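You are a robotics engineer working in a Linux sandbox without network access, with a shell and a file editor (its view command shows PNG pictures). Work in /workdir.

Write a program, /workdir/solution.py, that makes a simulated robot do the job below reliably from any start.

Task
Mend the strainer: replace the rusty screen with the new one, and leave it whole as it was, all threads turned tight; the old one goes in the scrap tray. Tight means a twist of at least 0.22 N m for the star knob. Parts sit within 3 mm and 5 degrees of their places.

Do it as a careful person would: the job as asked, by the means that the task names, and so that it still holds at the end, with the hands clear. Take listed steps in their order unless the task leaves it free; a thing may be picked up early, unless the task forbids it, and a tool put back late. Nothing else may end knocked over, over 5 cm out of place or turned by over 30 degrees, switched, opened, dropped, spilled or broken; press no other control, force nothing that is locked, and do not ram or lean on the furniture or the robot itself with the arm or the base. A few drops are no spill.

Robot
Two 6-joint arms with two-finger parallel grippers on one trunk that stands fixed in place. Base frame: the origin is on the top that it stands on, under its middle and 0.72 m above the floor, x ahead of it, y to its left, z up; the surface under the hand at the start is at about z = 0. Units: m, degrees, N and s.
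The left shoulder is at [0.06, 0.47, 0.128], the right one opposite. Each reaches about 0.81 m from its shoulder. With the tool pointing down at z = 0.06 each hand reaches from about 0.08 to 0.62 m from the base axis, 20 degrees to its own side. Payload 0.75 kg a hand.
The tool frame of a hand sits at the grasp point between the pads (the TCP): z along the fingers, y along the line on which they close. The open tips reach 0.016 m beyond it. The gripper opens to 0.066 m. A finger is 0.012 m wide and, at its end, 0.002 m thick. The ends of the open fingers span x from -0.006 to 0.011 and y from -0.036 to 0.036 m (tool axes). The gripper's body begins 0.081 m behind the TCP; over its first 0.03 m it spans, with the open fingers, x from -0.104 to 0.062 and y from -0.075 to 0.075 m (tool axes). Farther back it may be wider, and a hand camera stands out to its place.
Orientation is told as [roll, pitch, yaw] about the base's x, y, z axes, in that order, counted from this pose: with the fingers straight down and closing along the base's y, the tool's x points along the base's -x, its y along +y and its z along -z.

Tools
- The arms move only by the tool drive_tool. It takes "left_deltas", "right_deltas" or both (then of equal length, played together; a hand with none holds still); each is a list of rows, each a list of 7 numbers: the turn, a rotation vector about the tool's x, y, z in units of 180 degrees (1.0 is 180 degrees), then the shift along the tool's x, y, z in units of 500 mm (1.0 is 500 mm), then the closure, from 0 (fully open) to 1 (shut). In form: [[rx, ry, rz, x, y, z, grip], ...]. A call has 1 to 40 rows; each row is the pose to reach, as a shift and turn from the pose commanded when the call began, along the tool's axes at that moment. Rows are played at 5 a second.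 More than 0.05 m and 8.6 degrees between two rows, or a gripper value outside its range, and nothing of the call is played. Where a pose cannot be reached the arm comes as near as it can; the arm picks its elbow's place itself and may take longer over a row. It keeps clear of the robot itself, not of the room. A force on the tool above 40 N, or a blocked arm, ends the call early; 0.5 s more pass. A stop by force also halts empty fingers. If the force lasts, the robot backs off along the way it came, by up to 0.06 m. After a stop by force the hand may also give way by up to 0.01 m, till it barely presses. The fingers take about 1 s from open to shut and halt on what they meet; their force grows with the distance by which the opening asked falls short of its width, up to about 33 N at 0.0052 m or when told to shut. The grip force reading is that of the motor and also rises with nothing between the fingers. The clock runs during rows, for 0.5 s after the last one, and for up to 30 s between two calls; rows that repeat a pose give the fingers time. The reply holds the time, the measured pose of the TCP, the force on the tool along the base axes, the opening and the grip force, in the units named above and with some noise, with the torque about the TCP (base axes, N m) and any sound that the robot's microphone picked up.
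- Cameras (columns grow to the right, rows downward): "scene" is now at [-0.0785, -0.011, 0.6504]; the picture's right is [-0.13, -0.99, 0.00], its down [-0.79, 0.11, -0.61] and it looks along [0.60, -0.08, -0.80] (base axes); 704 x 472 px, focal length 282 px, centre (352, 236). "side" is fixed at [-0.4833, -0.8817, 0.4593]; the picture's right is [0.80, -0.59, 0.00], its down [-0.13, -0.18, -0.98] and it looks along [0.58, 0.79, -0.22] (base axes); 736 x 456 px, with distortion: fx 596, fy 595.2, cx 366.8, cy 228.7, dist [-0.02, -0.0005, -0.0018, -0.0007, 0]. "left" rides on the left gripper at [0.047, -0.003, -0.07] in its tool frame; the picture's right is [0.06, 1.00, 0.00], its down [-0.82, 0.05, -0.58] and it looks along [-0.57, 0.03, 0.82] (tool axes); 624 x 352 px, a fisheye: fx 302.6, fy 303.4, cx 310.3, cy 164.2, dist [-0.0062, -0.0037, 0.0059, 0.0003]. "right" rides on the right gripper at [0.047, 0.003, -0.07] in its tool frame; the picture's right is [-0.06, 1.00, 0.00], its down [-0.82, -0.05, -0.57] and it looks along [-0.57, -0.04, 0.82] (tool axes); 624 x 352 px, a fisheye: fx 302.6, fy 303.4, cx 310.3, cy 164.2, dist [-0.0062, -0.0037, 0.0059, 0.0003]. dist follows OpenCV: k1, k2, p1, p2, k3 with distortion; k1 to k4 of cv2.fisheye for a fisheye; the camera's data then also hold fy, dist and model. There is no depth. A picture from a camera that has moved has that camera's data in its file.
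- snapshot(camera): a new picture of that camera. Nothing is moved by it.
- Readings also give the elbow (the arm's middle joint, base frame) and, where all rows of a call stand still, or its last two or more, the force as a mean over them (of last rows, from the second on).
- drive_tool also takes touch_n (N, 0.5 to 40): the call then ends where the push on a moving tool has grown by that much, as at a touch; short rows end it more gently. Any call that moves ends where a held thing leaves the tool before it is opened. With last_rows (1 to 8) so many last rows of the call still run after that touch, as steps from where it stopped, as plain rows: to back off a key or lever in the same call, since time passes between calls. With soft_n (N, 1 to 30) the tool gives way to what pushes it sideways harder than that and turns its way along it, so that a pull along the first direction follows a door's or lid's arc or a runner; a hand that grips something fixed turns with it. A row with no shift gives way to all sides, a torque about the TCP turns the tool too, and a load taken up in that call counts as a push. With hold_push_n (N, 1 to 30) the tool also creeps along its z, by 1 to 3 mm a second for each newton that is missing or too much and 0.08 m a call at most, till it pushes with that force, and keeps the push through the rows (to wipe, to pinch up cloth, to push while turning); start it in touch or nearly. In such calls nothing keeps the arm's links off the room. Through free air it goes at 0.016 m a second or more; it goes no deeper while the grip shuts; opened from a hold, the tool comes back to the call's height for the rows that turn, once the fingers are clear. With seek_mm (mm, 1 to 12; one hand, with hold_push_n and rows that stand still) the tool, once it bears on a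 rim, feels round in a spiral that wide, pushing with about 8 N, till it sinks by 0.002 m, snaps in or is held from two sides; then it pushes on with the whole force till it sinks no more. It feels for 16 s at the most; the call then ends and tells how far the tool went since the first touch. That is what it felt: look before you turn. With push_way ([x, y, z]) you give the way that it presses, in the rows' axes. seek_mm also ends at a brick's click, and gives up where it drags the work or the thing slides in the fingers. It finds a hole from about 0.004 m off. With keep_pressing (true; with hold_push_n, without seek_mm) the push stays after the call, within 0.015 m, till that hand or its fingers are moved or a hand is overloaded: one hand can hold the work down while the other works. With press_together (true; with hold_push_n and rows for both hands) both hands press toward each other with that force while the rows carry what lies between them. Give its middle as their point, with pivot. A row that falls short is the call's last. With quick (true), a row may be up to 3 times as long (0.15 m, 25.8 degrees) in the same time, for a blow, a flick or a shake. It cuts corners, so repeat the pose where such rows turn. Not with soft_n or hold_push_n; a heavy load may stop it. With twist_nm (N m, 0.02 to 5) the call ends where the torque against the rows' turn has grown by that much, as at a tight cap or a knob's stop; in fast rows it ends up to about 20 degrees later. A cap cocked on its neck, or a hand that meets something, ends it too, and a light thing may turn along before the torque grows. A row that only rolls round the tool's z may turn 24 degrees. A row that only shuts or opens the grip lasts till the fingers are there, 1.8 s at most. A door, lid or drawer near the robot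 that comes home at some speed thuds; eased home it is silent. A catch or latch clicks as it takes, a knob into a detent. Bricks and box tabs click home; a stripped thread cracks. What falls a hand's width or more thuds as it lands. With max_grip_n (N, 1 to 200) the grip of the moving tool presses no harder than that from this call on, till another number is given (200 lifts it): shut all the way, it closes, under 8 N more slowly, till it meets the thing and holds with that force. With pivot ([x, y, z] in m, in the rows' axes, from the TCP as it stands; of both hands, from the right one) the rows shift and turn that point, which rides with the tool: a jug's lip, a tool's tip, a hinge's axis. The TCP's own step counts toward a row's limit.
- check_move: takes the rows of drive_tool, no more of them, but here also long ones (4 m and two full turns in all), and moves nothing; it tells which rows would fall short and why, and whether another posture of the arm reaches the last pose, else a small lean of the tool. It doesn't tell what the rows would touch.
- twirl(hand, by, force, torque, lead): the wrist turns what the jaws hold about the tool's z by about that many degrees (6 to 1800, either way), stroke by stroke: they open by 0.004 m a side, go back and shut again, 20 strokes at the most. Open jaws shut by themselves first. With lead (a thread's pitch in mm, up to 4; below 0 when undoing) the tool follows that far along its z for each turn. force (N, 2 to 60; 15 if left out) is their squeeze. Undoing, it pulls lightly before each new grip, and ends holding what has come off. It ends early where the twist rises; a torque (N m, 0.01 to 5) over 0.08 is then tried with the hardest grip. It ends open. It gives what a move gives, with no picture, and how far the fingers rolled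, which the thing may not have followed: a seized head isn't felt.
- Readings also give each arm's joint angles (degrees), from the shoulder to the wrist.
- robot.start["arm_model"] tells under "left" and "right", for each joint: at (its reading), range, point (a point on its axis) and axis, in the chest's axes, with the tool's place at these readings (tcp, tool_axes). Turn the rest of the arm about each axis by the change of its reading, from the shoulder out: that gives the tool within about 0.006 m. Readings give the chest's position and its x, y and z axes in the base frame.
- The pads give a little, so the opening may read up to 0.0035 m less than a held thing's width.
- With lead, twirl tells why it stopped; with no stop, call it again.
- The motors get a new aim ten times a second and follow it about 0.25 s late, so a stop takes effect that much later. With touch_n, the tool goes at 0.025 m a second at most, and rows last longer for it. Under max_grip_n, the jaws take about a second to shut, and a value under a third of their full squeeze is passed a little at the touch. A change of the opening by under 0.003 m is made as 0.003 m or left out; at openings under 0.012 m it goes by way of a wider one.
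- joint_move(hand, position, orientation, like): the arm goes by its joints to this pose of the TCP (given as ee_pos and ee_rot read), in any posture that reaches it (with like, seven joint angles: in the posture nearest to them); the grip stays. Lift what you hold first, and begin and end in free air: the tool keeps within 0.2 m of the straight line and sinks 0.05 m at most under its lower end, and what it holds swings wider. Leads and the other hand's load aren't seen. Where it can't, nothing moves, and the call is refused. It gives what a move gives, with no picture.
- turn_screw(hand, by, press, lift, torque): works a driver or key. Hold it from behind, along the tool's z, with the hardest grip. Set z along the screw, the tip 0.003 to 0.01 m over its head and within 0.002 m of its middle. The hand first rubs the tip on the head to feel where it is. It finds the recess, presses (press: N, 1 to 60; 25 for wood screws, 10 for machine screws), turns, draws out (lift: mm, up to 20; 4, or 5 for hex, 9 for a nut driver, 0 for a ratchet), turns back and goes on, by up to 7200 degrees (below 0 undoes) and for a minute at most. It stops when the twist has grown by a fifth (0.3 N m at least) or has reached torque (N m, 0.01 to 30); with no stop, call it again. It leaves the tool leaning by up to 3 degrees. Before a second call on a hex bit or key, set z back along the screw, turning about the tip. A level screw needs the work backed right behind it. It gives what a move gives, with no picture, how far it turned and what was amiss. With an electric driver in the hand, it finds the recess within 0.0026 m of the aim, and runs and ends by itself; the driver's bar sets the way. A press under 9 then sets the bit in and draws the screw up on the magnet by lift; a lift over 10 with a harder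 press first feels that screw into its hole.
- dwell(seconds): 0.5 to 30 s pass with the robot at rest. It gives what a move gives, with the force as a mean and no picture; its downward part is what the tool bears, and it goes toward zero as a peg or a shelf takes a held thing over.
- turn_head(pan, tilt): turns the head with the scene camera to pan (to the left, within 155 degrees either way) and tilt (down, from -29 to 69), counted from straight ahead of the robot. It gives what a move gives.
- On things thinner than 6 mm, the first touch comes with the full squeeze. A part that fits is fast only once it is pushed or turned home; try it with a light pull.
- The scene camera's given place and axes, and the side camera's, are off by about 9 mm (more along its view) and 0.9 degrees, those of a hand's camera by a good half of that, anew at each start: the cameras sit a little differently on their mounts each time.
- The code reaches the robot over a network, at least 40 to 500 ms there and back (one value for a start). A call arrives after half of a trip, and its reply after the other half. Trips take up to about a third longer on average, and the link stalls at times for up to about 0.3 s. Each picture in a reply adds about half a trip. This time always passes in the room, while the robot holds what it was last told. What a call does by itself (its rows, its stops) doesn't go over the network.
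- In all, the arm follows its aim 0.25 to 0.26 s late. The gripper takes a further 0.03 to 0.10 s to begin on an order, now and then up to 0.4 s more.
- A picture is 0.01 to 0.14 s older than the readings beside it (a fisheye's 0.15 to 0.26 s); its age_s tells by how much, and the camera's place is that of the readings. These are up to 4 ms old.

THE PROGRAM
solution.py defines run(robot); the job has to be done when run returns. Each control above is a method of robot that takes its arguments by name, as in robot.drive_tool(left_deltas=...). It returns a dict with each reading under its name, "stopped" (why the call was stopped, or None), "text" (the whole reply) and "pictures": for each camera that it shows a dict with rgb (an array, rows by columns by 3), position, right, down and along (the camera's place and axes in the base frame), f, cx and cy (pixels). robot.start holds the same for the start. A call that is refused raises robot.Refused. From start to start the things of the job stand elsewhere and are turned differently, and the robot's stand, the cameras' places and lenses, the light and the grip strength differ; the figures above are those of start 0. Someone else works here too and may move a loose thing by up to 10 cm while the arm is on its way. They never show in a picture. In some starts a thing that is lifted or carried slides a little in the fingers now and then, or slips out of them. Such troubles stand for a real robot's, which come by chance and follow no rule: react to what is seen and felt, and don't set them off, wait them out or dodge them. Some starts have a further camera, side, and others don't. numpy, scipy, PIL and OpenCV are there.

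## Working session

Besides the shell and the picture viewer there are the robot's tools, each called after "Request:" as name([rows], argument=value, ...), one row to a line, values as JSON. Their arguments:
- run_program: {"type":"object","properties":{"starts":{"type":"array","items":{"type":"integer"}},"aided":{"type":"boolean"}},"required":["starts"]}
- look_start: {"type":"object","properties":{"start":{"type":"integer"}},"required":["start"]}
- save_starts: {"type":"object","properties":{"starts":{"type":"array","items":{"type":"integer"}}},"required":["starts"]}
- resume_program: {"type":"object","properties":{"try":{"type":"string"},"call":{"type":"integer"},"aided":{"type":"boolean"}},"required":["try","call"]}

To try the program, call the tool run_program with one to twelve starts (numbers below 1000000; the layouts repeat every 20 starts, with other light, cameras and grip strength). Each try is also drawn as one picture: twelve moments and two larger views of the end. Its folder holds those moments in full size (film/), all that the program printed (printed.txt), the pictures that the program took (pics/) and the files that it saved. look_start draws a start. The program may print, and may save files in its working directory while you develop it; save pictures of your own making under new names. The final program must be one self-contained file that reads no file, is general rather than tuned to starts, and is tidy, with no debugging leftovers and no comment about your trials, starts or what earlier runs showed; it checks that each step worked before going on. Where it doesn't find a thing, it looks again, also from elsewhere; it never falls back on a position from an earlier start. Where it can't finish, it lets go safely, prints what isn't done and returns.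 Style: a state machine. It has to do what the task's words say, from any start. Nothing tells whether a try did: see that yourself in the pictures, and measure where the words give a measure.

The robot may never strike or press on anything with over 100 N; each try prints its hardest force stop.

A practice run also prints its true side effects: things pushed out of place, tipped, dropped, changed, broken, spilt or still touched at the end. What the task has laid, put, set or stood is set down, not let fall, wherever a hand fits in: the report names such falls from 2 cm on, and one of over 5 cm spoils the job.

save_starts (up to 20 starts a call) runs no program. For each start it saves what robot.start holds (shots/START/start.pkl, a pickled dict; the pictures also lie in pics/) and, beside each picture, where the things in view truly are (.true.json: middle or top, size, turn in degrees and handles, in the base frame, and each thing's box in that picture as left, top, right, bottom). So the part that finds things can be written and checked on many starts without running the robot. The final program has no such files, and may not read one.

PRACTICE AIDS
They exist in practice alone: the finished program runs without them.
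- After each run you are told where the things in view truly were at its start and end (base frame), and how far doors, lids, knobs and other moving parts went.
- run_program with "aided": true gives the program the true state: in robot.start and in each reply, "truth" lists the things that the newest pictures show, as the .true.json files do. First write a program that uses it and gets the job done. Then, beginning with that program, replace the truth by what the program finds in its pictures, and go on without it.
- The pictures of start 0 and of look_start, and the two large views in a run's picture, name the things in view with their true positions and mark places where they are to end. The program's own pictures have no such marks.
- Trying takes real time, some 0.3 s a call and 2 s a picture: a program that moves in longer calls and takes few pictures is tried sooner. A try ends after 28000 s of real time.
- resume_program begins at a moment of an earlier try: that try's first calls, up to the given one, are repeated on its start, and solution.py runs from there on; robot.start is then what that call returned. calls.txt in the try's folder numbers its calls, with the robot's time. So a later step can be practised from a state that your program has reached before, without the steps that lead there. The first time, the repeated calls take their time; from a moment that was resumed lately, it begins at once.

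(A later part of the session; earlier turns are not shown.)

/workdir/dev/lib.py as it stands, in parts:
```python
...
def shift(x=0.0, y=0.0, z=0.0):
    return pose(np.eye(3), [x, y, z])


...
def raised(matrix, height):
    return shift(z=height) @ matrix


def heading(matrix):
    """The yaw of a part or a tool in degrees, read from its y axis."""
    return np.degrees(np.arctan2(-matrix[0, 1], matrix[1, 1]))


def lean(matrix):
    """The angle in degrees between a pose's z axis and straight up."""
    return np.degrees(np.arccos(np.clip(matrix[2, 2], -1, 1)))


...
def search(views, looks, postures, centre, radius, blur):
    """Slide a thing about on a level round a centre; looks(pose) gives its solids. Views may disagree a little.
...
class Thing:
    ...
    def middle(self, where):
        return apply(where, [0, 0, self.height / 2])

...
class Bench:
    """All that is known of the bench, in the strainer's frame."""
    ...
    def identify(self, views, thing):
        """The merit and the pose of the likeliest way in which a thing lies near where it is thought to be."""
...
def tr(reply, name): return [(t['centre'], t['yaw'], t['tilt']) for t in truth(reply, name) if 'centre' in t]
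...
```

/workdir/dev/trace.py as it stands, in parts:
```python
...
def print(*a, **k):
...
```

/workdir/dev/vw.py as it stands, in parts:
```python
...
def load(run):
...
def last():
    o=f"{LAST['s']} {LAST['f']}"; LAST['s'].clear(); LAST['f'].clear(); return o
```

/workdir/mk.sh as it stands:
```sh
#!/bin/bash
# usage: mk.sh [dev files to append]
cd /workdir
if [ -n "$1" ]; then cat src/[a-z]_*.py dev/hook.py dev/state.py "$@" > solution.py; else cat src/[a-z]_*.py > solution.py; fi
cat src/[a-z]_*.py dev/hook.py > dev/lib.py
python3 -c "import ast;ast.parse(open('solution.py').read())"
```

```bash
cd /workdir; cat src/h_job.py
```

```text
# ---------------------------------------------------------------- the job

HEAD_POSES = [(5, 62), (-15, 56), (25, 56), (5, 48), (5, 69)]
TIGHT_TWIST = 0.42
MOST_FAILURES = 10
MOST_MOVES = 8


class Job:
    """The steps of the job. Each may be begun again after trouble, and raises Trouble unless it has worked."""

    def __init__(self, robot):
        self.robot, self.bench, self.head, self.head_base = robot, Bench(), None, EYE
        self.hands = [Hand(robot, side, self.bench) for side in ("left", "right")]
        self.hand, self.failures = self.hands[0], 0

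    def use(self, hand):
        for other in self.hands:
            if other is not hand:
                other.park()
        self.hand = hand
        hand.learn_errors()
        self.bench.base = hand.base(hand.errors)
        return hand

    def nearest_hands(self, *places):
        return sorted(self.hands, key=lambda hand: max(norm(place[:2, 3] - hand.shoulder[:2]) for place in places))

    # -- finding things

    def overviews(self, most=None):
        for head in HEAD_POSES[:most]:
            self.withdraw()
            if head != self.head:
                self.robot.turn_head(pan=head[0], tilt=head[1])
                self.robot.dwell(seconds=0.5)
                self.head = head
            picture = self.robot.snapshot(camera="scene")["pictures"]["scene"]
            yield View(picture, self.head_base @ camera_pose(picture))

    def close_views(self, hands, point, radius, count):
        """Views of a point from up to so many sides, by the first of these hands that gets any."""
        for hand in hands:
            views = any(hand.viewpoints(point, radius)) and self.use(hand).views_of(point, radius, count)
            if views:
                return views
        return []

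    def survey(self):
        bench = self.bench
        if bench.overview is None:
            self.find_strainer()
            self.find_leaflet()
        for thing in (bench.tray, bench.new_screen):
            if thing.place is None:
                thing.place = next(self.hunt(thing), None)
            if thing.place is None:
                raise Trouble(f"the {thing.name} is not to be found")

    def find_strainer(self):
        self.head_base = EYE
        for view in self.overviews():
            score, where = search([view], partial(placed, BODY), [turn("z", yaw) for yaw in range(-90, 90, 15)],
                                  np.array([0.25, 0, 0]), 0.3, 1.8)[0]
            fit = fit_part([view], BODY, where, [], sigmas([0.01, 0.01, 10], [10, 10, 0.01]), (5, 3, 2, 2))
            if score > 0.3 and fit.share > 0.35:
                self.bench.base = self.head_base = inv(fit.where)
                for hand in self.hands:
                    hand.base_guess = self.bench.base
                return
        raise Trouble("the strainer is not to be seen")

    def find_leaflet(self):
        """Find the leaflet from the head. That it stands on the table tells how far off the head truly is."""
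        bench, leaflet = self.bench, self.bench.leaflet
        postures = [raised(posture, height * MM) for posture in leaflet.standing for height in range(-36, 37, 18)]
        for view in self.overviews():
            score, where = search([view], leaflet.looks, postures, np.array([0.3, 0, 0]), 0.3, leaflet.blur)[0]
            fit = fit_part([view], LEAFLET, where, placed(BODY), sigmas([0.5, 0.5, 5], 15), (5, 4, 3, 2, 2))
            if score > leaflet.likeness_needed and fit.good:
                eye = view.camera[:3, 3]
                correction = shift(*-eye * fit.where[2, 3] / eye[2])
                self.head_base, view.camera = correction @ self.head_base, correction @ view.camera
                leaflet.place = shift(*(correction @ fit.where)[:2, 3]) @ turn("z", heading(fit.where))
                bench.overview = bench.overview or view
                return
        if leaflet.place is None:
            raise Trouble("the leaflet is not to be seen")

    def scan(self, thing, centre):
        """Yields where a thing may lie, as a hand sees it from high over a point of the table."""
        for view in self.close_views(self.nearest_hands(shift(*centre)), np.r_[centre[:2], 0.13], 0.05, 1):
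            yield from self.bench.spot(view, thing, thing.standing + thing.lying[::2], centre, 0.2)

    def hunt(self, thing):
        """Look all over the table for a thing, from the head and then with the hands. Yields where it may be."""
        bench = self.bench
        for view in self.overviews(2):
            yield from bench.spot(view, thing, thing.standing, np.array([0.05, 0, 0]), 0.42)
        for centre in sorted(disc(0.42, 0.16), key=lambda centre: norm(centre - thing.last_seen)):
            if apply(inv(bench.base), centre)[0] > -0.1:
                yield from self.scan(thing, centre)

    def near_guesses(self, thing):
        """Yields where a thing may be: where it was, near by, or lodged on the strainer."""
        lodged = [raised(thing.seat, thing.entry)] if isinstance(thing, Part) else []
        if thing.place is not None:
            thing.last_seen = thing.place[:3, 3]
            yield thing.place
        if norm(thing.last_seen[:2]) < 0.08:
            yield from lodged
        yield from self.scan(thing, thing.last_seen)
        yield from lodged

    def examine(self, thing, guess, goals):
        """Look at a guess from several sides. Gives the merit of the likeliest pose there, that pose and a view."""
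        thing.place, top = guess, np.r_[thing.foot(guess)[:2], apply(guess, thing.points)[:, 2].max()]
        views = self.close_views(self.nearest_hands(guess, *goals), top, thing.radius, 3)
        find = (*self.bench.identify(views, thing), views[0]) if views else (0, guess, None)
        thing.place = None
        return find

    def locate(self, thing, *goals):
        """Make sure how a thing lies. Gives a view that shows it."""
        examined, best = [], (0, None, None)
        for guesses, needed in ((self.near_guesses(thing), SURE if self.failures > 2 else LIKELY),
                                (self.hunt(thing), LIKELY)):
            for guess in guesses:
                if all(norm(thing.foot(guess) - foot) > 0.012 for foot in examined):
                    examined.append(thing.foot(guess))
                    best = max(best, self.examine(thing, guess, goals), key=itemgetter(0))
                    if best[0] > SURE:
                        break
            if best[0] > needed:
                _, thing.place, view = best
                return view
        raise Trouble(f"the {thing.name} is not to be found")

    # -- moving parts

    def take(self, hands, part, grasps_of):
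        """Pick a part up with the first of these hands that can, in another way after each failure; or give None."""
        for hand in hands[::-1] if self.failures % 4 == 3 else hands:
            grasps = grasps_of(hand) and grasps_of(self.use(hand))
            if grasps:
                hand.pick_up(part, grasps[max(0, self.failures - 1) ** 2 % len(grasps)])
                return hand
        return None

    def take_somehow(self, hands, part):
        hand = (self.take(hands, part, lambda hand: hand.grasps(part, part.place))
                or self.take(hands, part, lambda hand: hand.rough_grasps(part)))
        if hand is None:
            raise Trouble(f"there is no way to grip the {part.name}")
        return hand

    def relocate(self, part, goal):
        """Move a part to a free spot from which it can be taken to a goal; more nearly upright, if it has fallen."""
        if isinstance(part, Knob) and part.over_seat:
            part.seated, part.turns = True, 0
            self.unscrew(part)
        else:
            self.take_somehow(self.nearest_hands(part.place), part).put_aside(self.nearest_hands(goal)[0])

    def put_in_order(self, part):
        """See that a loose part stands upright on the table."""
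        for _ in range(MOST_MOVES):
            self.locate(part)
            if part.stands:
                return
            self.relocate(part, part.seat)
        raise Trouble(f"the {part.name} cannot be stood up")

    def fetch(self, part, goal, suits):
        """Get a part into a hand with a grip that suits; where there is none, it is moved first. Gives that hand."""
        for _ in range(MOST_MOVES):
            if not part.seated:
                self.locate(part, goal)
            hand = self.take(self.nearest_hands(part.place, goal), part,
                             lambda hand: hand.grasps(part, part.place, suits))
            if hand:
                return hand
            self.relocate(part, goal)
        raise Trouble(f"the {part.name} cannot be gripped as it has to be")

    def fetch_for_seat(self, part):
        return self.fetch(part, part.seat,
                          lambda hand, grip: part.stands and lean(grip) > 174 and hand.seatings(part, grip, part.seat))

    def set_aside(self, hand):
        part = hand.held
        hand.put_aside(hand)
        found = self.bench.track(hand.look(), part)
        part.place = part.place if found is None else found
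        if found is None or not part.stands:
            raise Trouble(f"the {part.name} does not stand where it was put")

    def remove(self, part):
        if part.seated:
            hands = sorted(self.nearest_hands(part.seat), key=lambda hand: not hand.has_room_for(part))
            self.set_aside(self.take_somehow(hands, part))
        else:
            self.put_in_order(part)

    def scrapped(self):
        return self.bench.tray_floor(self.locate(self.bench.tray))[1] > 0.04

    def scrap(self):
        tray, part = self.bench.tray, self.bench.old_screen
        if self.scrapped() and not part.seated:
            return
        floor = [raised(tray.place, TRAY_FLOOR)]
        hand = self.fetch(part, tray.place, lambda hand, grip: hand.can_land(part, grip, floor))
        landing = hand.hover(floor, tray.height + 0.015)
        if self.bench.tray_floor(hand.look(), hand.load)[0] > 0.2:
            raise Trouble("the scrap tray is not under the hand")
        hand.put_down(landing)
        if not self.scrapped():
            raise Trouble("the rusty screen is not in the scrap tray")

    def fit(self, part):
        hand = self.fetch_for_seat(part)
        hand.insert(part.seat)
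        hand.let_go()
        if not self.bench.sits(hand.look(), part):
            raise Trouble(f"the {part.name} does not sit in its place")
        part.place, part.seated = part.seat, True

    # -- the knobs

    def grasp_knob(self, knob, undo):
        """Bring the open fingers round a knob on its stud. Gives the hand, its yaw and the limits of its yaw."""
        knob.place = knob.on_thread
        self.locate(knob)
        if not knob.over_seat:
            knob.seated = False
            raise Trouble(f"the {knob.name} has fallen off its stud")
        low, high = self.hand.sweep(knob.grasp_on_thread(0)[:3, 3])
        flat = heading(knob.place) + 90
        yaw = low + (flat - low) % 60 if undo else high - (high - flat) % 60
        knob.place = knob.on_thread @ turn("z", yaw - 90)
        self.hand.reach_for(knob, knob.grasp_on_thread(yaw))
        return self.hand, yaw, low, high

    def unscrew(self, knob):
        if not knob.seated:
            return self.put_in_order(knob)
        hand, yaw, _, high = self.grasp_knob(knob, undo=True)
        knob.tight, stroke = False, (high - yaw) // 60 * 60
        while True:
            hand.centre_on(knob.grasp_on_thread(yaw))
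            hand.squeeze(knob)
            if knob.turns == 0 and not hand.tug():
                break
            if not hand.nudge_by(rolled(stroke, 8 if knob.turns >= knob.THREAD else 20)):
                raise Trouble(f"the {knob.name} does not turn")
            knob.turns -= stroke
            knob.place = knob.on_thread @ turn("z", heading(hand.tool) - 90)
            if knob.turns <= 0 and not hand.tug():
                break
            if knob.turns < -1500:
                knob.turns = 0
                raise Trouble(f"the {knob.name} does not come off")
            hand.wind_back(-stroke)
        knob.place = raised(knob.place, hand.tool[2, 3] - knob.grip_height - knob.place[2, 3])
        hand.lift(knob)
        self.set_aside(hand)

    def start_thread(self, knob):
        """Set a knob on its stud and turn it until it holds against a light pull."""
        hand = self.fetch_for_seat(knob)
        knob.turns = 0
        low, high = hand.sweep(knob.grasp_on_thread(0)[:3, 3])
        entry, stroke = knob.seat[2, 3] + knob.entry - knob.on_thread[2, 3], (high - low - 20) // 60 * 60
        seat = knob.on_thread @ turn("z", high - heading(inv(hand.grip)))
        hand.go([raised(seat @ inv(hand.grip), entry + 0.022)])
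        for _ in range(3):
            hand.lower_into(seat, entry)
            hand.nudge_by(rolled(-stroke, 10))
            hand.check_hold()
            if hand.tug():
                hand.held, knob.place, knob.seated, knob.turns = None, seat, True, stroke
                hand.wind_back(stroke)
                return hand, high, low, high
            hand.rise(0.012)
            hand.nudge_by(rolled(stroke, 22))
        raise Trouble(f"the {knob.name} does not catch its thread")

    def screw_on(self, knob):
        if knob.seated and knob.turns <= 0:
            self.unscrew(knob)
        hand, yaw, low, high = self.grasp_knob(knob, undo=False) if knob.seated else self.start_thread(knob)
        free_twists = []
        while not knob.tight:
            hand.centre_on(knob.grasp_on_thread(yaw))
            hand.squeeze(knob)
            stroke, start = (yaw - low - 20) // 60 * 60, heading(hand.command)
            nearly_home = knob.turns + stroke > knob.THREAD - 360
            hand.nudge_by(rolled(-stroke, 6 if nearly_home else 16), twist_nm=0.15)
            free_twist = np.median(free_twists) if free_twists else 0.06
            if hand.reply["stopped"] or hand.twist > free_twist + 0.12:
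                knob.tight = hand.tighten(free_twist + TIGHT_TWIST)
            elif not nearly_home:
                free_twists.append(hand.twist)
            turned = round(start - heading(hand.command) + 15) % 360 - 15
            knob.turns += turned
            if knob.turns > knob.THREAD + 1500:
                knob.turns = knob.THREAD
                raise Trouble(f"the {knob.name} does not get tight")
            back = 0 if knob.tight else (high + 1 - yaw + turned) // 60 * 60
            hand.wind_back(back)
            yaw += back - turned
        hand.rise(0.05)
        if knob.turns < knob.THREAD - 720:
            self.unscrew(knob)
            raise Trouble(f"the {knob.name} jams before it is down")
        knob.place, knob.turns = knob.seat, knob.THREAD

    # -- trouble and the end

    def get_free(self):
        """Get the working hand empty and up into free air."""
        hand = self.hand
        if hand.parked or self.bench.overview is None:
            return
        if hand.still_holds():
            hand.back_off(0.19, 0.02)
            hand.put_aside(hand)
        else:
            hand.set_opening(max(hand.width, 0.05))
            hand.back_off(0.17, 0.045)

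    def recover(self):
        """Get ready for another attempt. Where the trouble lasts, the leaflet may have been pushed."""
        self.get_free()
        if self.failures % 3 == 2 and self.bench.overview is not None:
            self.find_leaflet()

    def put_back(self):
        """Leave what the hand still holds in its seat on the strainer."""
        hand, part = self.hand, self.hand.held
        if part:
            hand.insert(part.on_thread if isinstance(part, Knob) else part.seat)
            hand.let_go()

    def withdraw(self):
        for hand in self.hands:
            hand.park()


def steps_of(job):
    bench = job.bench
    return [("look over the bench", job.survey),
            *((f"unscrew the {knob.name}", partial(job.unscrew, knob)) for knob in bench.knobs[::-1]),
            ("lift off the clamp bar", partial(job.remove, bench.bar)),
            ("lift off the cover", partial(job.remove, bench.cover)),
            ("scrap the rusty screen", job.scrap),
            ("put in the new screen", partial(job.fit, bench.new_screen)),
            ("put on the cover", partial(job.fit, bench.cover)),
            ("put on the clamp bar", partial(job.fit, bench.bar)),
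            *((f"screw on the {knob.name}", partial(job.screw_on, knob)) for knob in bench.knobs),
            ("take the hands away", job.withdraw)]


class State(enum.Enum):
    WORKING, RECOVERING, GIVING_UP, FINISHED = range(4)


def succeeds(action):
    try:
        action()
    except Exception as trouble:
        print(f"trouble: {trouble}")
        return False
    return True


def run(robot):
    job = Job(robot)
    steps, state = steps_of(job), State.WORKING
    while state is not State.FINISHED:
        if state is State.GIVING_UP:
            for action in (job.get_free, job.put_back, job.withdraw):
                succeeds(action)
            print("not done: " + "; ".join(name for name, _ in steps))
            state = State.FINISHED
        elif not succeeds(job.recover if state is State.RECOVERING else steps[0][1]):
            job.failures += 1
            state = State.RECOVERING if job.failures < MOST_FAILURES else State.GIVING_UP
        elif state is State.RECOVERING:
            state = State.WORKING
        else:
            print(f"done: {steps[0][0]}")
            steps, job.failures = steps[1:], 0
            state = State.WORKING if steps else State.FINISHED
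```

```bash
cd /workdir; cat dev/vw.py dev/t46.py dev/t52.py dev/t40.py dev/trace.py dev/inject.py dev/resume.py dev/state.py dev/show.py; cat dev/tr.sh
```

```text
import sys; sys.path.insert(0,'/workdir/dev')
from off import *
def load(run):
    import os
    new=os.path.exists(f'/workdir/runs/{run}/views.pkl'); log=new and pickle.load(open(f'/workdir/runs/{run}/log.pkl','rb'))
    for e in pickle.load(open(f'/workdir/runs/{run}/views.pkl' if new else f'/workdir/dev/views_{run}.pkl','rb')):
        d=e['view']
        if new: d['rgb']=log[e['call']][2]['pictures'][e['side']]['rgb']; d['blocked']=np.unpackbits(d['blocked'],axis=1)
        v=View(dict(rgb=d['rgb'],f=1,cx=0,cy=0),EYE); v.__dict__.update(d)
        b=Bench(); b.base=e['base']
        for t in b.things: t.place,s=e['things'][t.name]; t.seated=s
        yield e,v,b
def pz(w): return None if w is None else f'{(w[:3, 3]*1e3).round(1)} h{heading(w):.1f} l{lean(w):.1f}'
import lib
LAST={'s':[],'f':[]}
_s,_f=lib.search,lib.fit_pose
def s_(*a): o=_s(*a); LAST["s"].append(round(float(o[0][0]),2) if o else None); return o
def f_(*a): o=_f(*a); LAST['f'].append((o.agreeing,round(o.share,2))); return o
lib.search,lib.fit_pose=s_,f_
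def last():
    o=f"{LAST['s']} {LAST['f']}"; LAST['s'].clear(); LAST['f'].clear(); return o
from vw import *
import time
CASES=[('023_start14',[94,97,147]),('023_start6',[98,104,119]),('023_start8',[368,382,390]),('023_start4',[406,409]),('022_start8',[91,94,133]),('022_start0',[76,79,82]),('023_start0',[206,211,226]),('023_start2',[342,350,355]),('023_start11',[218,221]),('022_start2',[173,176]),('025_start114',[216,219,235])]
odd=pickle.load(open('dev/odd.pkl','rb'))+[dict(run='025_start114',name='rusty screen',p=np.array([0,0,.05]),yaw=0,tilt=0,views=[(216,)])]; cache={}
for run,calls in CASES:
    cache={e['call']:(e,v,b) for e,v,b in load(run) if e['call'] in calls}
    g=[g for g in odd if g['run']==run and calls[0] in [x[0] for x in g['views']]][0]
    views=[cache[c][1] for c in calls]; b=cache[calls[0]][2]
    th=min([t for t in b.things if g['name'] in t.name],key=lambda t:(t.seated, 0 if t.place is None else norm(t.place[:3,3]-g['p'])))
    print(run,calls,g['name'],(g['p']*1e3).round(),g['yaw'],g['tilt'])
    t=time.time(); th.place=raised(th.seat,th.entry) if g['p'][2]>.045 else shift(*g['p']*[1,1,0]+[.004,-.003,0])
    for m,p in b.identify(views,th):
        if m>.55: print('    %.2f'%m,'l%.0f h%.0f'%(lean(p),heading(p)),'err',((th.middle(p)-g['p'])*1e3).round(),'t',round(time.time()-t))
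from vw import *
import time
for run,spotc,calls,name,p in [('028_start133',204,[207,209,211],'clamp bar',(.184,.126,.013)),('028_start136',None,[351,353,355],'cover',(.053,.21,.019))]:
    cache={e['call']:(e,v,b) for e,v,b in load(run) if e['call'] in calls+[spotc]}
    views=[cache[c][1] for c in calls]; b=cache[calls[0]][2]
    th=[t for t in b.things if name in t.name][0]; p=np.array(p)
    if spotc:
        th.place=None; t=time.time()
        print('spot',[(pz(w),(th.middle(w)*1e3).round()) for w in b.spot(cache[spotc][1],th,th.standing+th.lying[::2],np.array([.15,.13,0]),.2)],last(),time.time()-t)
    for d in ([.004,-.003,0],[-.012,.002,0]):
        t=time.time(); th.place=shift(*p*[1,1,0]+d)
        m,w=b.identify(views,th); last()
        print(run,'%.2f'%m,'l%.0f h%.0f'%(lean(w),heading(w)),'err',((th.middle(w)-p)*1e3).round(),'t',round(time.time()-t))
from vw import *
import time
def setup(run, call, side='left'):
    log=pickle.load(open(f'runs/{run}/log.pkl','rb'))
    class R: start=log[0][2]
    for e,v,b in load(run):
        if e['call']>=call: break
    b.overview=View(log[0][2]['pictures']['scene'], b.base@camera_pose(log[0][2]['pictures']['scene']))
    h=Hand(R,side,b); h.base_guess=b.base; h.width=0.066
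    return e,v,b,h
def rep(h,tag,target):
    t=time.time(); goal=h.posture(target)
    c=h.crossing(target,goal,0.01); t1=time.time()
    p=c or h.detour(goal,0.014)
    print(tag,'cross' if c else 'detour' if p else 'NONE',p and len(p),'room',round(h.room([h.joints])*1e3),round(h.room([goal])*1e3),p and round(h.room(p)*1e3),'t',round(t1-t,1),round(time.time()-t1,1))
    return p
if __name__=='__main__':
    e,v,b,h=setup('025_start113',261); h.joints=h.posture(e['tool']); k=b.cover; k.place=shift(-.2204,.0709)
    G=h.grasps(k,k.place); print(len(G))
    for g in G[:4]:
        p=rep(h,pz(g),raised(g,.033))
        if p:
            for j in p[::3]: print('   ',pz(h.model_tool(j,h.errors)))
    e,v,b,h=setup('025_start101',175); print({t.name:pz(t.place) for t in b.things})
    b.cover.place=shift(.1,.398)
    for yaw in range(0,360,30):
        j=h.posture(above((.1,.398,.075),yaw))
        if j is None: continue
        h.joints=j; rep(h,yaw,h.rest_pose())
# ---- dev trace
import sys, time, traceback
_job = {}
def _truth_of(h, part):
    names = {'cover': 'strainer cover'}.get(part.name, 'star knob' if 'knob' in part.name else part.name)
    for e in h.robot.log[::-1][:10]:
        t = [x for x in truth(e[2], names) if 'centre' in x] if 'truth' in e[2] else []
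        if t and 'c' in _job: return [((np.array(x['centre']) - _job['c']) * 1000).round().astype(int).tolist() + [x['yaw'], x['tilt']] for x in t]
def P(r, *a):
    if r.live: print(len(r.log) - 1, 't%d' % _job.get('clock', 0), *a, file=_job['f'], flush=True)
def wrap_m(cls, name, fn):
    old = getattr(cls, name); static = isinstance(cls.__dict__[name], staticmethod)
    def g(*a, **k):
        out = old(*a, **k); fn(out, *a, **k); return out
    setattr(cls, name, staticmethod(g) if static else g)
def mm(x): return None if x is None else (np.asarray(x) * 1000).round(1)
def pz(w): return None if w is None else f'{mm(w[:3, 3])} h{heading(w):.1f} l{lean(w):.1f}'
class Late(BaseException): pass
LIMIT = 2800
def _read(out, s, reply):
    _job['clock'] = reply.get('clock', 0)
    if _job['clock'] > LIMIT: raise Late()
wrap_m(Arm, 'read', _read)
wrap_m(Arm, 'settle', lambda o, s, t, w, p=EYE, **k: P(s.robot, 'settle', mm(s.off(t, p)), np.degrees(s.sag).round(1)))
wrap_m(Hand, 'try_to_go', lambda o, s, *a, **k: P(s.robot, s.side, 'go', pz(o), 'off', o is not None and mm(s.off(o)), 'w', s.width, np.degrees(s.joints).round()))
wrap_m(Bench, 'tray_floor', lambda o, s, *a: P(_job['r'], 'tray_floor', np.round(o, 3)))
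wrap_m(Job, 'screw_on', lambda o, s, k: P(_job['r'], 'screwed', k.name))
wrap_m(Hand, 'tighten', lambda o, s, t: P(s.robot, 'tighten', o, t, [k.turns for k in s.bench.knobs]))
wrap_m(Hand, 'let_go', lambda o, s: P(s.robot, 'let go', pz(s.tool)))
wrap_m(Hand, 'sink', lambda o, s, t, *a: P(s.robot, 'sink', mm(s.off(t)), 'F', s.reply[s.side + '_ft_force']))
wrap_m(Hand, 'lift', lambda o, s, p: P(s.robot, 'lift', p.name, 'grip', pz(s.grip), 'w', s.width))
wrap_m(Hand, 'regauge', lambda o, s: P(s.robot, 'regauge', o, pz(s.grip), 'part', pz(s.tool @ s.grip), _truth_of(s, s.held)))
wrap_m(Hand, 'lower_into', lambda o, s, seat, e: P(s.robot, 'in seat', mm((s.tool @ s.grip - seat)[:3, 3]), 'F', s.reply[s.side + '_ft_force'], _truth_of(s, s.held)))
wrap_m(Hand, 'sweep', lambda o, s, p: P(s.robot, 'sweep', np.round(o)))
wrap_m(Hand, 'tug', lambda o, s: P(s.robot, 'tug', o, pz(s.tool)))
wrap_m(Arm, 'nudge_by', lambda o, s, st, **k: ('twist_nm' in k or len(st) == 3) and P(s.robot, 'twist', s.twist, 'yaw %.1f' % heading(s.tool), mm(s.tool[:3, 3]), s.force, (s.reply['stopped'] or '')[:80], _truth_of(s, _job['job'].bench.knobs[0])))
_spot = Bench.spot
def spot(s, v, t, *a):
    _job['scores'] = []; o = _spot(s, v, t, *a)
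    P(_job['r'], 'spot', t.name, [pz(x) for x in o], _job.get('scores'), _truth_of(_job['job'].hand, t)); return o
Bench.spot = spot
_track = Bench.track
def track(*a):
    _job['scores'] = []; return _track(*a)
Bench.track = track
wrap_m(Bench, 'track', lambda o, s, v, t: P(_job['r'], 'track', t.name, pz(o), _job.get('scores'), _job.get('fit'), _truth_of(_job['job'].hand, t)))
wrap_m(Bench, 'rate', lambda o, s, v, t, w: o[0] > .5 and P(_job['r'], '  rate', t.name, len(v), '%.2f' % o[0], mm(t.middle(o[1])), 'h%.0f l%.0f' % (heading(o[1]), lean(o[1]))))
wrap_m(Job, 'locate', lambda o, s, t, *a: P(_job['r'], 'located', t.name, mm(t.middle(t.place)), 'h%.0f l%.0f' % (heading(t.place), lean(t.place)), _truth_of(s.hand, t)))
wrap_m(Job, 'find_leaflet', lambda o, s: P(_job['r'], 'leaflet', pz(s.bench.leaflet.place), _job.get('fit'), _job.get('scores', [0])[-1], _truth_of(s.hand, s.bench.leaflet)))
wrap_m(Hand, 'rough_grasps', lambda o, s, p: P(_job['r'], 'rough', s.side, len(o), o and (pz(o[0]), mm(s.room([s.posture(o[0])], p, width=p.opening)))))
wrap_m(Hand, 'detour', lambda o, s, *a: P(s.robot, 'detour', o and len(o)))
wrap_m(Arm, 'sight', lambda o, s, *a: P(s.robot, 'sight', o, _job.get('fit'), 'nudge', mm((s.nudge @ s.tool - s.tool)[:3, 3])))
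wrap_m(Job, '__init__', lambda o, s, r: _job.update(job=s))
_search, _fit_pose, _run = search, fit_pose, run
def search(*a):
    o = _search(*a); _job.setdefault('scores', []).append(o and round(float(o[0][0]), 2)); return o
def fit_pose(*a):
    o = _fit_pose(*a); _job['fit'] = (o.agreeing, round(o.share, 2)); return o
_print = print
def print(*a, **k):
    if 'file' in k: return _print(*a, **k)
    if _job['r'].live:
        if not a[0].startswith('done'): _print(len(_job['r'].log) - 1, *a)
        P(_job['r'], '##', *a)
        if a[0].startswith('trouble'):
            if not isinstance(sys.exc_info()[1], Trouble): _print(traceback.format_exc()[-600:])
            dump_state(_job['job'], _job.get('step', 0), 'state_%d.pkl' % (len(_job['r'].log) - 1))
    if a[0].startswith('done'): _job['step'] = _job.get('step', 0) + 1
_views = []
def _look(v, s):
    d = dict(v.__dict__); d.pop('image'); d.pop('rgb'); d['blocked'] = np.packbits(d['blocked'], axis=1)
    _views.append(dict(call=len(s.robot.log) - 1, view=d, side=s.side, tool=s.tool, base=s.bench.base, held=s.held and s.held.name, grip=s.grip,
                       things={t.name: (t.place, getattr(t, 'seated', False)) for t in s.bench.things}))
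wrap_m(Hand, 'look', _look)
wrap_m(Bench, 'sits', lambda o, s, v, p: P(_job['r'], 'sits', p.name, o, _job.get('fit'), _truth_of(_job['job'].hand, p)))
REPLAY = (None, 0)
def run(robot):
    r = _job['r'] = Logged(robot, *REPLAY); _job['f'] = open('trace.txt', 'w'); t0 = time.time()
    t = truth(r.start, 'strainer cover')
    if t: _job['c'] = np.array(t[0]['centre']) * [1, 1, 0]
    try: _run(r)
    except Late: _print('LATE')
    except Exception: _print(traceback.format_exc()[-400:])
    finally:
        r.save(); pickle.dump(_views, open('views.pkl', 'wb')); _print('calls', len(r.log), 'clock', _job.get('clock'), 'real %d' % (time.time() - t0), 'cpu %d' % time.process_time())
# ---- dev fault injection: the fingers are opened by chance during a carry
import random
_inj = dict(left=None, n=0)
_lift = Hand.lift
def _planned_lift(s, part):
    if 'rng' not in _inj: _inj['rng'] = random.Random(int(np.abs(np.array(s.robot.start['left_ee_pos'])).sum() * 1e5) + SEED)
    r = _inj['rng']; p = CHANCE.get(part.name.split()[-1], 0)
    _inj['left'] = r.uniform(0.01, 0.16) if r.random() < p and _inj['n'] < MOST and not _inj.get('busy') else None
    return _lift(s, part)
Hand.lift = _planned_lift
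_pio = Job.relocate
def _put_in_order(s, *a):
    _inj['busy'] = True
    try: return _pio(s, *a)
    finally: _inj['busy'] = False
Job.relocate = _put_in_order
def _drive_tool(s, **kw):
    key = 'left_deltas' if 'left_deltas' in kw else 'right_deltas'; h = _job['job'].hands[key[0] == 'r']
    if _inj['left'] is not None and h.held:
        rows = kw[key]; P_ = np.vstack([np.zeros(3), np.array(rows)[:, 3:6] * 0.5]); d = np.cumsum(norm(np.diff(P_, axis=0), axis=1))
        if d[-1] > _inj['left']:
            k = int(np.argmax(d > _inj['left'])); n = len(rows); rows = [list(x) for x in rows[:min(k + 3, 33)]]; rows += [list(rows[-1]) for _ in range(7)]
            for x in rows[k:k + 3]: x[6] = max(0.0, 1 - (h.held.width + 0.014) / 0.066)
            kw[key] = rows; _inj['left'] = None; _inj['n'] += 1; print('INJECT', h.held.name, 'row', k, 'of', n)
            out = Logged.__getattr__(s, 'drive_tool')(**kw); out['stopped'] = 'injected'; return out
        else: _inj['left'] -= d[-1]
    return Logged.__getattr__(s, 'drive_tool')(**kw)
Logged.drive_tool = _drive_tool
SEED, MOST, CHANCE = 0, 3, dict(knob=0.35, bar=0.4, cover=0.35, screen=0.45)
# ---- dev: go on from the dumped state whose last reply is robot.start
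import glob
_S = {}
_init = Job.__init__
def _restored(s, robot):
    for f in glob.glob('/workdir/dev/states/*.pkl') + sorted(glob.glob('/workdir/runs/*/state_*.pkl'))[::-1]:
        S = pickle.load(open(f, 'rb'))
        r = S['hands'][S['hand']][0]['reply']
        if abs(r['clock'] - robot.start['clock']) < 0.25 and all(norm(np.subtract(r[k], robot.start[k])) < 0.002 for k in ('left_ee_pos', 'right_ee_pos')): break
    else: raise SystemExit('no state')
    _S.update(S); _print('state', f)
    robot.start = S['start']; robot.log[0] = ('start', {}, S['start']); _init(s, robot); restore_state(s, S); _job['step'] = S['step']
    t = truth(S['start'], 'strainer cover')
    if t: _job['c'] = np.array(t[0]['centre']) * [1, 1, 0]
Job.__init__ = _restored
_steps_of = steps_of
def steps_of(job):
    steps = _steps_of(job)[_S['step']:][:STEPS]; name, action = steps[0]; first = [True]
    def once():
        if first: first.pop(); raise Trouble('resumed')
        action()
    return [(name, once)] + steps[1:]
STEPS = 1
LIMIT = 2000
# ---- dev: dump and restore of the job's state
def dump_state(job, step, path):
    fit = lambda f: f and dict(f.__dict__)
    hands = []
    for h in job.hands:
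        d = {k: getattr(h, k) for k in 'base_guess errors nudge closure finger_pictures reply width force twist read_pose joints command sag told_mount grip parked'.split()}
        hands.append((d, [(j, fit(f)) for j, f in h.sightings], fit(h.mount_fit), h.held and h.held.name))
    things = {t.name: {k: v for k, v in t.__dict__.items() if k in ('place', 'last_seen', 'seated', 'yaw_taken', 'turns', 'tight')} for t in job.bench.things}
    start = job.robot.start
    pickle.dump(dict(step=step, start=start, head=job.head, head_base=job.head_base, hand=job.hands.index(job.hand), base=job.bench.base,
                     overview=job.bench.overview and dict(job.bench.overview.__dict__), things=things, hands=hands), open(path, 'wb'))
def restore_state(job, S):
    def obj(cls, d):
        o = cls.__new__(cls); o.__dict__.update(d); return o
    b = job.bench; job.head, job.head_base, job.hand, b.base, b.overview = S['head'], S['head_base'], job.hands[S['hand']], S['base'], obj(View, S['overview'])
    for t in b.things: t.__dict__.update(S['things'][t.name])
    for h, (d, sightings, mount, held) in zip(job.hands, S['hands']):
        h.__dict__.update(d); h.sightings = [(j, obj(Fit, f)) for j, f in sightings]; h.mount_fit = mount and obj(Fit, mount)
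        h.held = next((t for t in b.things if t.name == held), None)
"""usage: show.py out cols scale RUN:call[:thing] ...   draws the looks with the believed scene"""
import sys; sys.path.insert(0,'/workdir/dev')
from vw import *
out,cols,scale=sys.argv[1],int(sys.argv[2]),float(sys.argv[3]); ims=[]; cache={}
for a in sys.argv[4:]:
    run,call,*name=a.split(':')
    if run not in cache: cache={run:{e['call']:(e,v,b) for e,v,b in load(run)}}
    e,v,b=cache[run][int(call)]
    im=cv2.resize(v.rgb,None,fx=scale,fy=scale,interpolation=cv2.INTER_CUBIC)
    for t in b.things:
        if name and name[0] in t.name and t.place is not None:
            for p in v.project(apply(t.place,t.points)): cv2.circle(im,tuple(((p+.5)*scale-.5).round().astype(int)),1,(0,255,0),-1)
    cv2.putText(im,a,(4,14),0,0.5,(255,255,0),1); ims.append(im)
while len(ims)%cols: ims.append(ims[0]*0)
cv2.imwrite(out,np.vstack([np.hstack(ims[i:i+cols]) for i in range(0,len(ims),cols)])[...,::-1])
#!/bin/bash
# usage: tr.sh run from to [extra exclude]
awk -v a=$2 -v b=$3 '$1>=a && $1<=b' /workdir/runs/$1/trace.txt | grep -vE " sight | twist | settle ${4:+|$4}" | cut -c1-${W:-170}
```

```bash
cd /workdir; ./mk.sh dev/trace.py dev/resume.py
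cat > dev/t54.py <<'EOF'
from vw import *
import time
def case(run,calls,name,p,aloft=False):
    cache={e['call']:(e,v,b) for e,v,b in load(run) if e['call'] in calls}
    views=[cache[c][1] for c in calls]; b=cache[calls[0]][2]
    th=min([t for t in b.things if name in t.name],key=lambda t:(t.seated, 0 if t.place is None else norm(t.place[:3,3]-p)))
    t=time.time(); th.place=raised(th.seat,th.entry) if aloft else shift(*p*[1,1,0]+[.004,-.003,0])
    m,w=b.identify(views,th); last()
    print(run,calls,name,(p*1e3).round(),'-> %.2f'%m,'l%.0f h%.0f'%(lean(w),heading(w)),'err',((th.middle(w)-p)*1e3).round(),'t',round(time.time()-t),flush=True)
case('038_start146',[351,353,355],'new screen',np.array([-.128,.154,.0335]))
import subprocess
print(subprocess.run("dev/tr.sh 038_start146 305 325",shell=True,capture_output=True,text=True).stdout)
CASES=[('023_start14',[94,97,147]),('023_start6',[98,104,119]),('023_start8',[368,382,390]),('023_start4',[406,409]),('022_start8',[91,94,133]),('022_start0',[76,79,82]),('023_start0',[206,211,226]),('023_start2',[342,350,355]),('023_start11',[218,221]),('022_start2',[173,176]),('025_start114',[216,219,235])]
odd=pickle.load(open('dev/odd.pkl','rb'))+[dict(run='025_start114',name='rusty screen',p=np.array([0,0,.05]),yaw=0,tilt=0,views=[(216,)])]
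for run,calls in CASES:
    g=[g for g in odd if g['run']==run and calls[0] in [x[0] for x in g['views']]][0]
    print('tilt',g['tilt'],end=' '); case(run,calls,g['name'],g['p'],g['p'][2]>.045)
case('028_start133',[207,209,211],'clamp bar',np.array((.184,.126,.013)))
case('028_start136',[351,353,355],'cover',np.array((.053,.21,.019)))
EOF
timeout 560 python3 dev/t54.py
```

```text
038_start146 [351, 353, 355] new screen [-128.  154.   34.] -> 1.03 l180 h150 err [-0. -0. -1.] t 1
305 t607 right go [  82.9 -417.7  330. ] h-0.7 l180.0 off [ 1.7 -7.9 -0.6] w 0.0659 [ 34. -32. 100.  -0. 116.  37.]
307 t612 left go [ 29.  137.3 143.7] h-30.0 l180.0 off [-0.5 -0.5 -0.7] w 0.0655 [ 76. -11. 118.   4.  72.  46.]
309 t617 left go [ 83.6 151.9 143.7] h-120.0 l180.0 off [-0.3  0.3 -3.7] w 0.0655 [ 65. -10. 118.   4.  72. -55.]
311 t624 left go [ 43.6  82.6 143.7] h60.0 l180.0 off [ 0.5  1.1 -3.2] w 0.0655 [ 75.  -1. 107.   4.  73. 135.]
312 t624   rate new screen 3 1.95 [ 64.4 117.6  33.7] h0 l0
312 t624   rate new screen 3 0.58 [ 79.2 113.6  17.2] h171 l90
312 t624 located new screen [ 64.4 117.6  33.7] h0 l0 [[65, 118, 34, 9.0, 0]]
314 t632 left go [ 64.4 117.6  97.2] h0.0 l180.0 off [ 1.2 -1.   0.9] w 0.0545 [ 70.  -3. 118.   4.  63.  70.]
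315 t632 track new screen [ 64.3 117.9   0.8] h-0.0 l0.0 [0.91] (217, 0.98) [[65, 118, 34, 9.0, 0]]
318 t639 sink [0.1 0.5 1. ] F [1.0, -1.3, 4.3]
321 t643 lift new screen grip [-0.   0.  66.3] h0.1 l179.8 w 0.0338
321 t643 ## INJECT new screen row 3 of 19
322 t647 ## trouble: the left arm was stopped: injected
325 t653 left go [ 18.8  98.3 255. ] h-0.0 l180.0 off [-0.9 -0.8  3.2] w 0.0657 [79. -7. 92.  4. 93. 79.]

tilt 90 023_start14 [94, 97, 147] knob [168.   7.  16.] -> 0.77 l90 h152 err [-6.  5.  0.] t 2
tilt 90 023_start6 [98, 104, 119] knob [ 89. 104.  16.] -> 0.85 l90 h155 err [-0.  1.  0.] t 2
tilt 90 023_start8 [368, 382, 390] knob [107. 216.  16.] -> 0.91 l90 h-74 err [ 0. -1.  0.] t 3
tilt 51 023_start4 [406, 409] knob [127. 132.  15.] -> 1.32 l53 h28 err [-0. -0. -0.] t 1
tilt 46 022_start8 [91, 94, 133] knob [186.  98.  15.] -> 0.85 l53 h-165 err [-3. -5.  0.] t 2
tilt 180 022_start0 [76, 79, 82] knob [159.  18.  12.] -> 1.03 l180 h170 err [-1.  1. -1.] t 2
tilt 90 023_start0 [206, 211, 226] rusty screen [ 80. -79.  18.] -> 1.76 l90 h155 err [-1.  1. -1.] t 1
tilt 81 023_start2 [342, 350, 355] rusty screen [ 66. -12.  22.] -> 1.42 l90 h-153 err [-1. -1. -5.] t 1
tilt 30 023_start11 [218, 221] cover [ 4.  6. 89.] -> 1.91 l27 h178 err [-2.  1.  0.] t 13
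tilt 0 022_start2 [173, 176] clamp bar [ -1.   3. 127.] -> 1.90 l2 h0 err [0. 0. 0.] t 0
tilt 0 025_start114 [216, 219, 235] rusty screen [ 0.  0. 50.] -> 1.89 l1 h-0 err [ 0. -0. -0.] t 0
028_start133 [207, 209, 211] clamp bar [184. 126.  13.] -> 1.62 l90 h-179 err [-0.  0. -0.] t 2
028_start136 [351, 353, 355] cover [ 53. 210.  19.] -> 1.73 l180 h150 err [-0. -1.  0.] t 1
```

```bash
cd /workdir; cat > dev/t55.py <<'EOF'
from vw import *
import time, lib
R=[]
_rate=Bench.rate
def rate(s,*a):
    o=_rate(s,*a); R.append('%.2f/l%.0f'%(o[0],lean(o[1]))); return o
Bench.rate=rate
import re,glob
for run in ['038_start146','038_start147','028_start133','028_start135','027_start101','027_start113','027_start114','027_start126','028_start132','028_start134','028_start137']:
    try: L=[l for l in open(f'runs/{run}/trace.txt') if 'located new screen' in l]
    except Exception as e: continue
    if not L: continue
    c=int(L[0].split()[0]); p=np.array(re.search(r'\[([-\d. ]+)\]',L[0]).group(1).split(),float)/1e3
    E=[(e,v,b) for e,v,b in load(run) if c-5<=e['call']<=c]
    b=E[0][2]; th=b.new_screen; th.place=shift(*p*[1,1,0]+[.003,-.003,0]); R.clear()
    m,w=b.identify([v for _,v,_ in E],th)
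    print(run,len(E),'%.2f'%m,'l%.0f'%lean(w),R,flush=True)
EOF
timeout 560 python3 dev/t55.py
```

```text
038_start146 3 1.95 l0 ['1.95/l0', '1.95/l180', '0.61/l90', '0.45/l90', '0.27/l90']
038_start147 3 1.92 l0 ['1.92/l0', '1.93/l180', '0.49/l90', '0.50/l90', '0.46/l90']
028_start135 3 1.89 l0 ['1.89/l0', '1.90/l180', '0.42/l90', '0.31/l90', '0.54/l90']
027_start101 3 1.92 l0 ['1.92/l0', '1.92/l180', '0.35/l90', '0.31/l90', '0.42/l90']
027_start113 3 1.92 l0 ['1.92/l0', '1.91/l180', '0.50/l90', '0.46/l90', '0.56/l90']
027_start114 3 1.91 l0 ['1.91/l0', '1.92/l180', '0.42/l90', '0.60/l90', '0.22/l90']
027_start126 3 1.95 l0 ['1.95/l0', '1.96/l180', '0.60/l90', '0.60/l90', '0.47/l90']
028_start132 3 1.95 l0 ['1.95/l0', '1.96/l180', '0.71/l90', '0.48/l90', '0.58/l90']
028_start134 3 1.92 l0 ['1.92/l0', '1.92/l180', '0.31/l90', '0.49/l90', '0.47/l90']
028_start137 3 1.93 l0 ['1.93/l0', '1.94/l180', '0.32/l90', '0.36/l90', '0.17/l90']
```

Request:
resume_program(try="038_start146", call=322, aided=true)

```text
start 146: the program ran to its end; ended at 822 s after 79 calls; force stops 0; side effects: none; picture: runs/039_start146/film.png
truly, at the start (base frame, m): new screen middle [0.165, 0.168, 0.034], turned 9.0 degrees; strainer cover middle [0.1, 0.05, 0.075], turned -90.0 degrees; clamp bar middle [0.1, 0.05, 0.1], turned -90.0 degrees; star knob middle [0.1, 0.106, 0.118], turned -90.0 degrees; star knob middle [0.1, -0.006, 0.118], turned -90.0 degrees; scrap tray top [0.19, -0.175, 0.004], turned -90.0 degrees; leaflet middle [0.331, 0.158, 0.133], turned -83.0 degrees; scrap tray middle [0.19, -0.175, 0.015], turned -90.0 degrees
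truly, at the end (base frame, m): new screen middle [0.099, 0.05, 0.05], turned -41.0 degrees; strainer cover middle [0.362, -0.187, 0.019], turned -135.0 degrees; clamp bar middle [0.04, 0.227, 0.007], turned -90.0 degrees; star knob middle [-0.019, 0.131, 0.012], turned 165.0 degrees; star knob middle [0.142, 0.249, 0.012], turned -45.0 degrees; rusty screen middle [0.189, -0.174, 0.038], turned -99.0 degrees; scrap tray top [0.19, -0.175, 0.004], turned -90.0 degrees; leaflet middle [0.331, 0.158, 0.133], turned -83.0 degrees; scrap tray middle [0.19, -0.175, 0.015], turned -90.0 degrees; burner cap middle [0.06, -0.31, 0.009], turned -102.0 degrees
state /workdir/runs/038_start146/state_322.pkl
0 trouble: resumed
calls 80 clock 822.3 real 199 cpu 20
```

```bash
cd /workdir; dev/tr.sh 039_start146 0 100; python3 dev/show.py view/a.png 3 0.8 038_start146:351 038_start146:353 038_start146:355 038_start146:308 038_start146:310 038_start146:312
```

```text
0 t0 ## trouble: resumed
3 t653 left go [ 18.8  98.3 255. ] h-0.0 l180.0 off [-0.7 -0.7  3.1] w 0.0657 [79. -8. 92.  4. 93. 79.]
4 t653 spot new screen ['[81.5 63.4 67. ] h150.0 l180.0', '[85.6 74.5 17.2] h130.0 l90.0', '[97.8 53.2 17.2] h-130.0 l90.0'] [0.4] [[109, 51, 18, -133.0, 90]]
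6 t664 left go [ 41.5  63.4 143.7] h-0.0 l180.0 off [-2.  -2.4 -0.6] w 0.0657 [ 77.   3. 102.   4.  74.  76.]
8 t669 left go [ 81.5 103.4 143.7] h-90.0 l180.0 off [-1.  -0.6  1.6] w 0.0657 [ 68.  -3. 109.   4.  72. -22.]
10 t673 left go [121.5  63.4 143.7] h180.0 l180.0 off [ 0.2 -0.8 -2.1] w 0.0657 [  65.    7.   97.    4.   75. -115.]
11 t673   rate new screen 3 0.64 [86.3 48.1 17.1] h-169 l90
11 t673   rate new screen 3 0.64 [83.  48.8 17.2] h-132 l90
11 t673   rate new screen 3 0.58 [93.9 65.  17.2] h138 l90
11 t673   rate new screen 3 0.62 [96.8 46.4 17.2] h112 l90
13 t680 left go [107.1  88.9 111.1] h-90.0 l180.0 off [-0.6 -0.3 -0.5] w 0.0657 [ 65.   4. 108.   4.  67. -24.]
15 t685 left go [ 67.1  48.9 111.1] h-0.0 l180.0 off [-0.4  0.4 -1.8] w 0.0657 [ 73.   8. 102.   4.  69.  73.]
17 t693 left go [141.7  28.9 111.1] h150.0 l180.0 off [-0.6  0.8 -1.8] w 0.0657 [  64.   16.   91.    4.   72. -145.]
18 t693   rate new screen 3 1.31 [108.9  51.4  17.1] h138 l90
18 t693   rate new screen 3 0.89 [113.4  59.1  17.1] h171 l90
18 t693   rate new screen 3 0.50 [108.9  48.4  17.2] h180 l90
18 t693   rate new screen 3 0.63 [103.9  49.1  17.1] h100 l90
18 t693 located new screen [108.9  51.4  17.1] h138 l90 [[109, 51, 18, -133.0, 90]]
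20 t698 left go [112.6  48.   64.2] h138.2 l180.0 off [-0.2 -1.5  1.7] w 0.0538 [  67.   14.  103.    4.   62. -155.]
21 t698 track new screen [84.3 74.2 16.2] h136.4 l89.9 [0.64] (31, 0.67) [[109, 51, 18, -133.0, 90]]
23 t703 sink [-0.  -0.8  0.3] F [0.4, -2.2, 4.6]
25 t706 lift new screen grip [-38.7   0.    9.2] h0.3 l90.2 w 0.034
26 t713 left go [-114.7  160.    46.2] h180.0 l179.8 off [ 1.8 -0.5  0.8] w 0.034 [106.  -6. 133.   3.  51. -74.]
31 t723 let go [-113.9  160.    76.6] h-180.0 l179.4
33 t726 left go [-80.  159.6 110.2] h180.0 l180.0 off [-1.1 -0.9  1.8] w 0.0659 [ 99. -14. 127.   4.  65. -82.]
35 t731 left go [-120.   199.6  110.2] h-90.0 l180.0 off [ 0.4  0.4 -2.3] w 0.0659 [110. -19. 133.   3.  65.  21.]
37 t735 left go [-160.   159.6  110.2] h-0.0 l180.0 off [ 0.7  0.8 -1.9] w 0.0659 [115.  -9. 123.   4.  65. 114.]
38 t735   rate new screen 3 1.37 [-120.   168.    16.9] h-180 l90
38 t735   rate new screen 3 0.59 [-119.9  159.7   17.1] h150 l90
38 t735   rate new screen 3 0.56 [-107.7  147.5   17.2] h98 l90
38 t735   rate new screen 3 0.55 [-108.6  155.8   17.2] h140 l90
38 t735   rate new screen 3 0.56 [-113.6  148.    17.2] h132 l90
38 t735 located new screen [-120.   168.    16.9] h-180 l90 [[-120, 169, 17, -90.0, 90]]
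40 t742 left go [-108.6  168.1   64.1] h0.4 l140.0 off [-1.6 -2.9  1.4] w 0.054 [ 77.  -3. 138.  49.  63.  48.]
41 t742 track new screen [-153.4  168.3   16.5] h-179.6 l90.0 [0.78] (36, 0.78) [[-120, 169, 17, -90.0, 90]]
44 t748 sink [-0.3 -0.4  0.1] F [1.3, -0.4, 3.6]
46 t752 lift new screen grip [28.6  0.1 34. ] h-131.6 l130.1 w 0.034
47 t760 left go [-127.5  160.    63.8] h-0.0 l130.1 off [ 3.3  0.9 -2.7] w 0.034 [132.  16. 118. -31.  86. 148.]
50 t764 regauge False [28.6  0.1 34. ] h-131.6 l130.1 part [-120.2  160.9   20.6] h119.7 l0.6 [[-121, 160, 53, -56.0, 1]]
53 t770 let go [-126.   160.8  110.6] h-0.3 l129.9
55 t775 left go [-159.5  159.9  144.9] h-0.0 l180.0 off [-1.5  1.   3.1] w 0.0659 [115. -13. 118.   3.  72. 115.]
57 t780 left go [-119.5  199.9  144.9] h-90.0 l180.0 off [-1.1  0.4 -1.4] w 0.0659 [110. -22. 128.   4.  73.  19.]
59 t784 left go [-79.5 159.9 144.9] h180.0 l180.0 off [-1.  -0.3 -0.7] w 0.0659 [ 99. -16. 123.   4.  72. -81.]
60 t784   rate new screen 3 1.83 [-120.5  159.8   33.6] h120 l0
60 t784   rate new screen 3 1.79 [-120.5  159.9   34.4] h150 l180
60 t784   rate new screen 3 0.62 [-113.7  161.1   17.1] h-172 l90
60 t784 located new screen [-120.5  159.8   33.6] h120 l0 [[-120, 160, 34, -56.0, 0]]
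62 t791 left go [-120.5  159.8   97.1] h165.0 l180.0 off [0.6 0.7 0.9] w 0.054 [107. -11. 128.   3.  62. -88.]
63 t791 track new screen [-120.2  159.9   -0. ] h120.0 l0.1 [0.93] (221, 1.0) [[-120, 160, 34, -56.0, 0]]
66 t798 sink [-0.4  0.  -0.6] F [0.1, -1.4, 4.0]
69 t801 lift new screen grip [ 0.9  0.3 65.1] h45.1 l179.7 w 0.0344
70 t805 left go [ -1.    0.  143.1] h-179.9 l179.7 off [-2.5  0.6 -4.1] w 0.0344 [ 84.  13.  89.   4.  78. -96.]
71 t805 regauge True [ 1.1  0.3 65. ] h45.1 l179.7 part [-4.   1.4 73.8] h134.5 l1.1 [[-4, 1, 107, -42.0, 1]]
75 t814 sink [-0.3  0.1  0.5] F [0.0, -1.0, 2.8]
76 t819 in seat [0.1 0.4 0.3] F [-1.3, -2.1, 10.8] [[-1, 0, 50, -41.0, 0]]
78 t822 let go [ -0.7   3.1 124.7] h-179.8 l179.7
79 t822 sits new screen True (117, 0.99) [[-1, 0, 50, -41.0, 0]]
79 t822 ## done: put in the new screen
```

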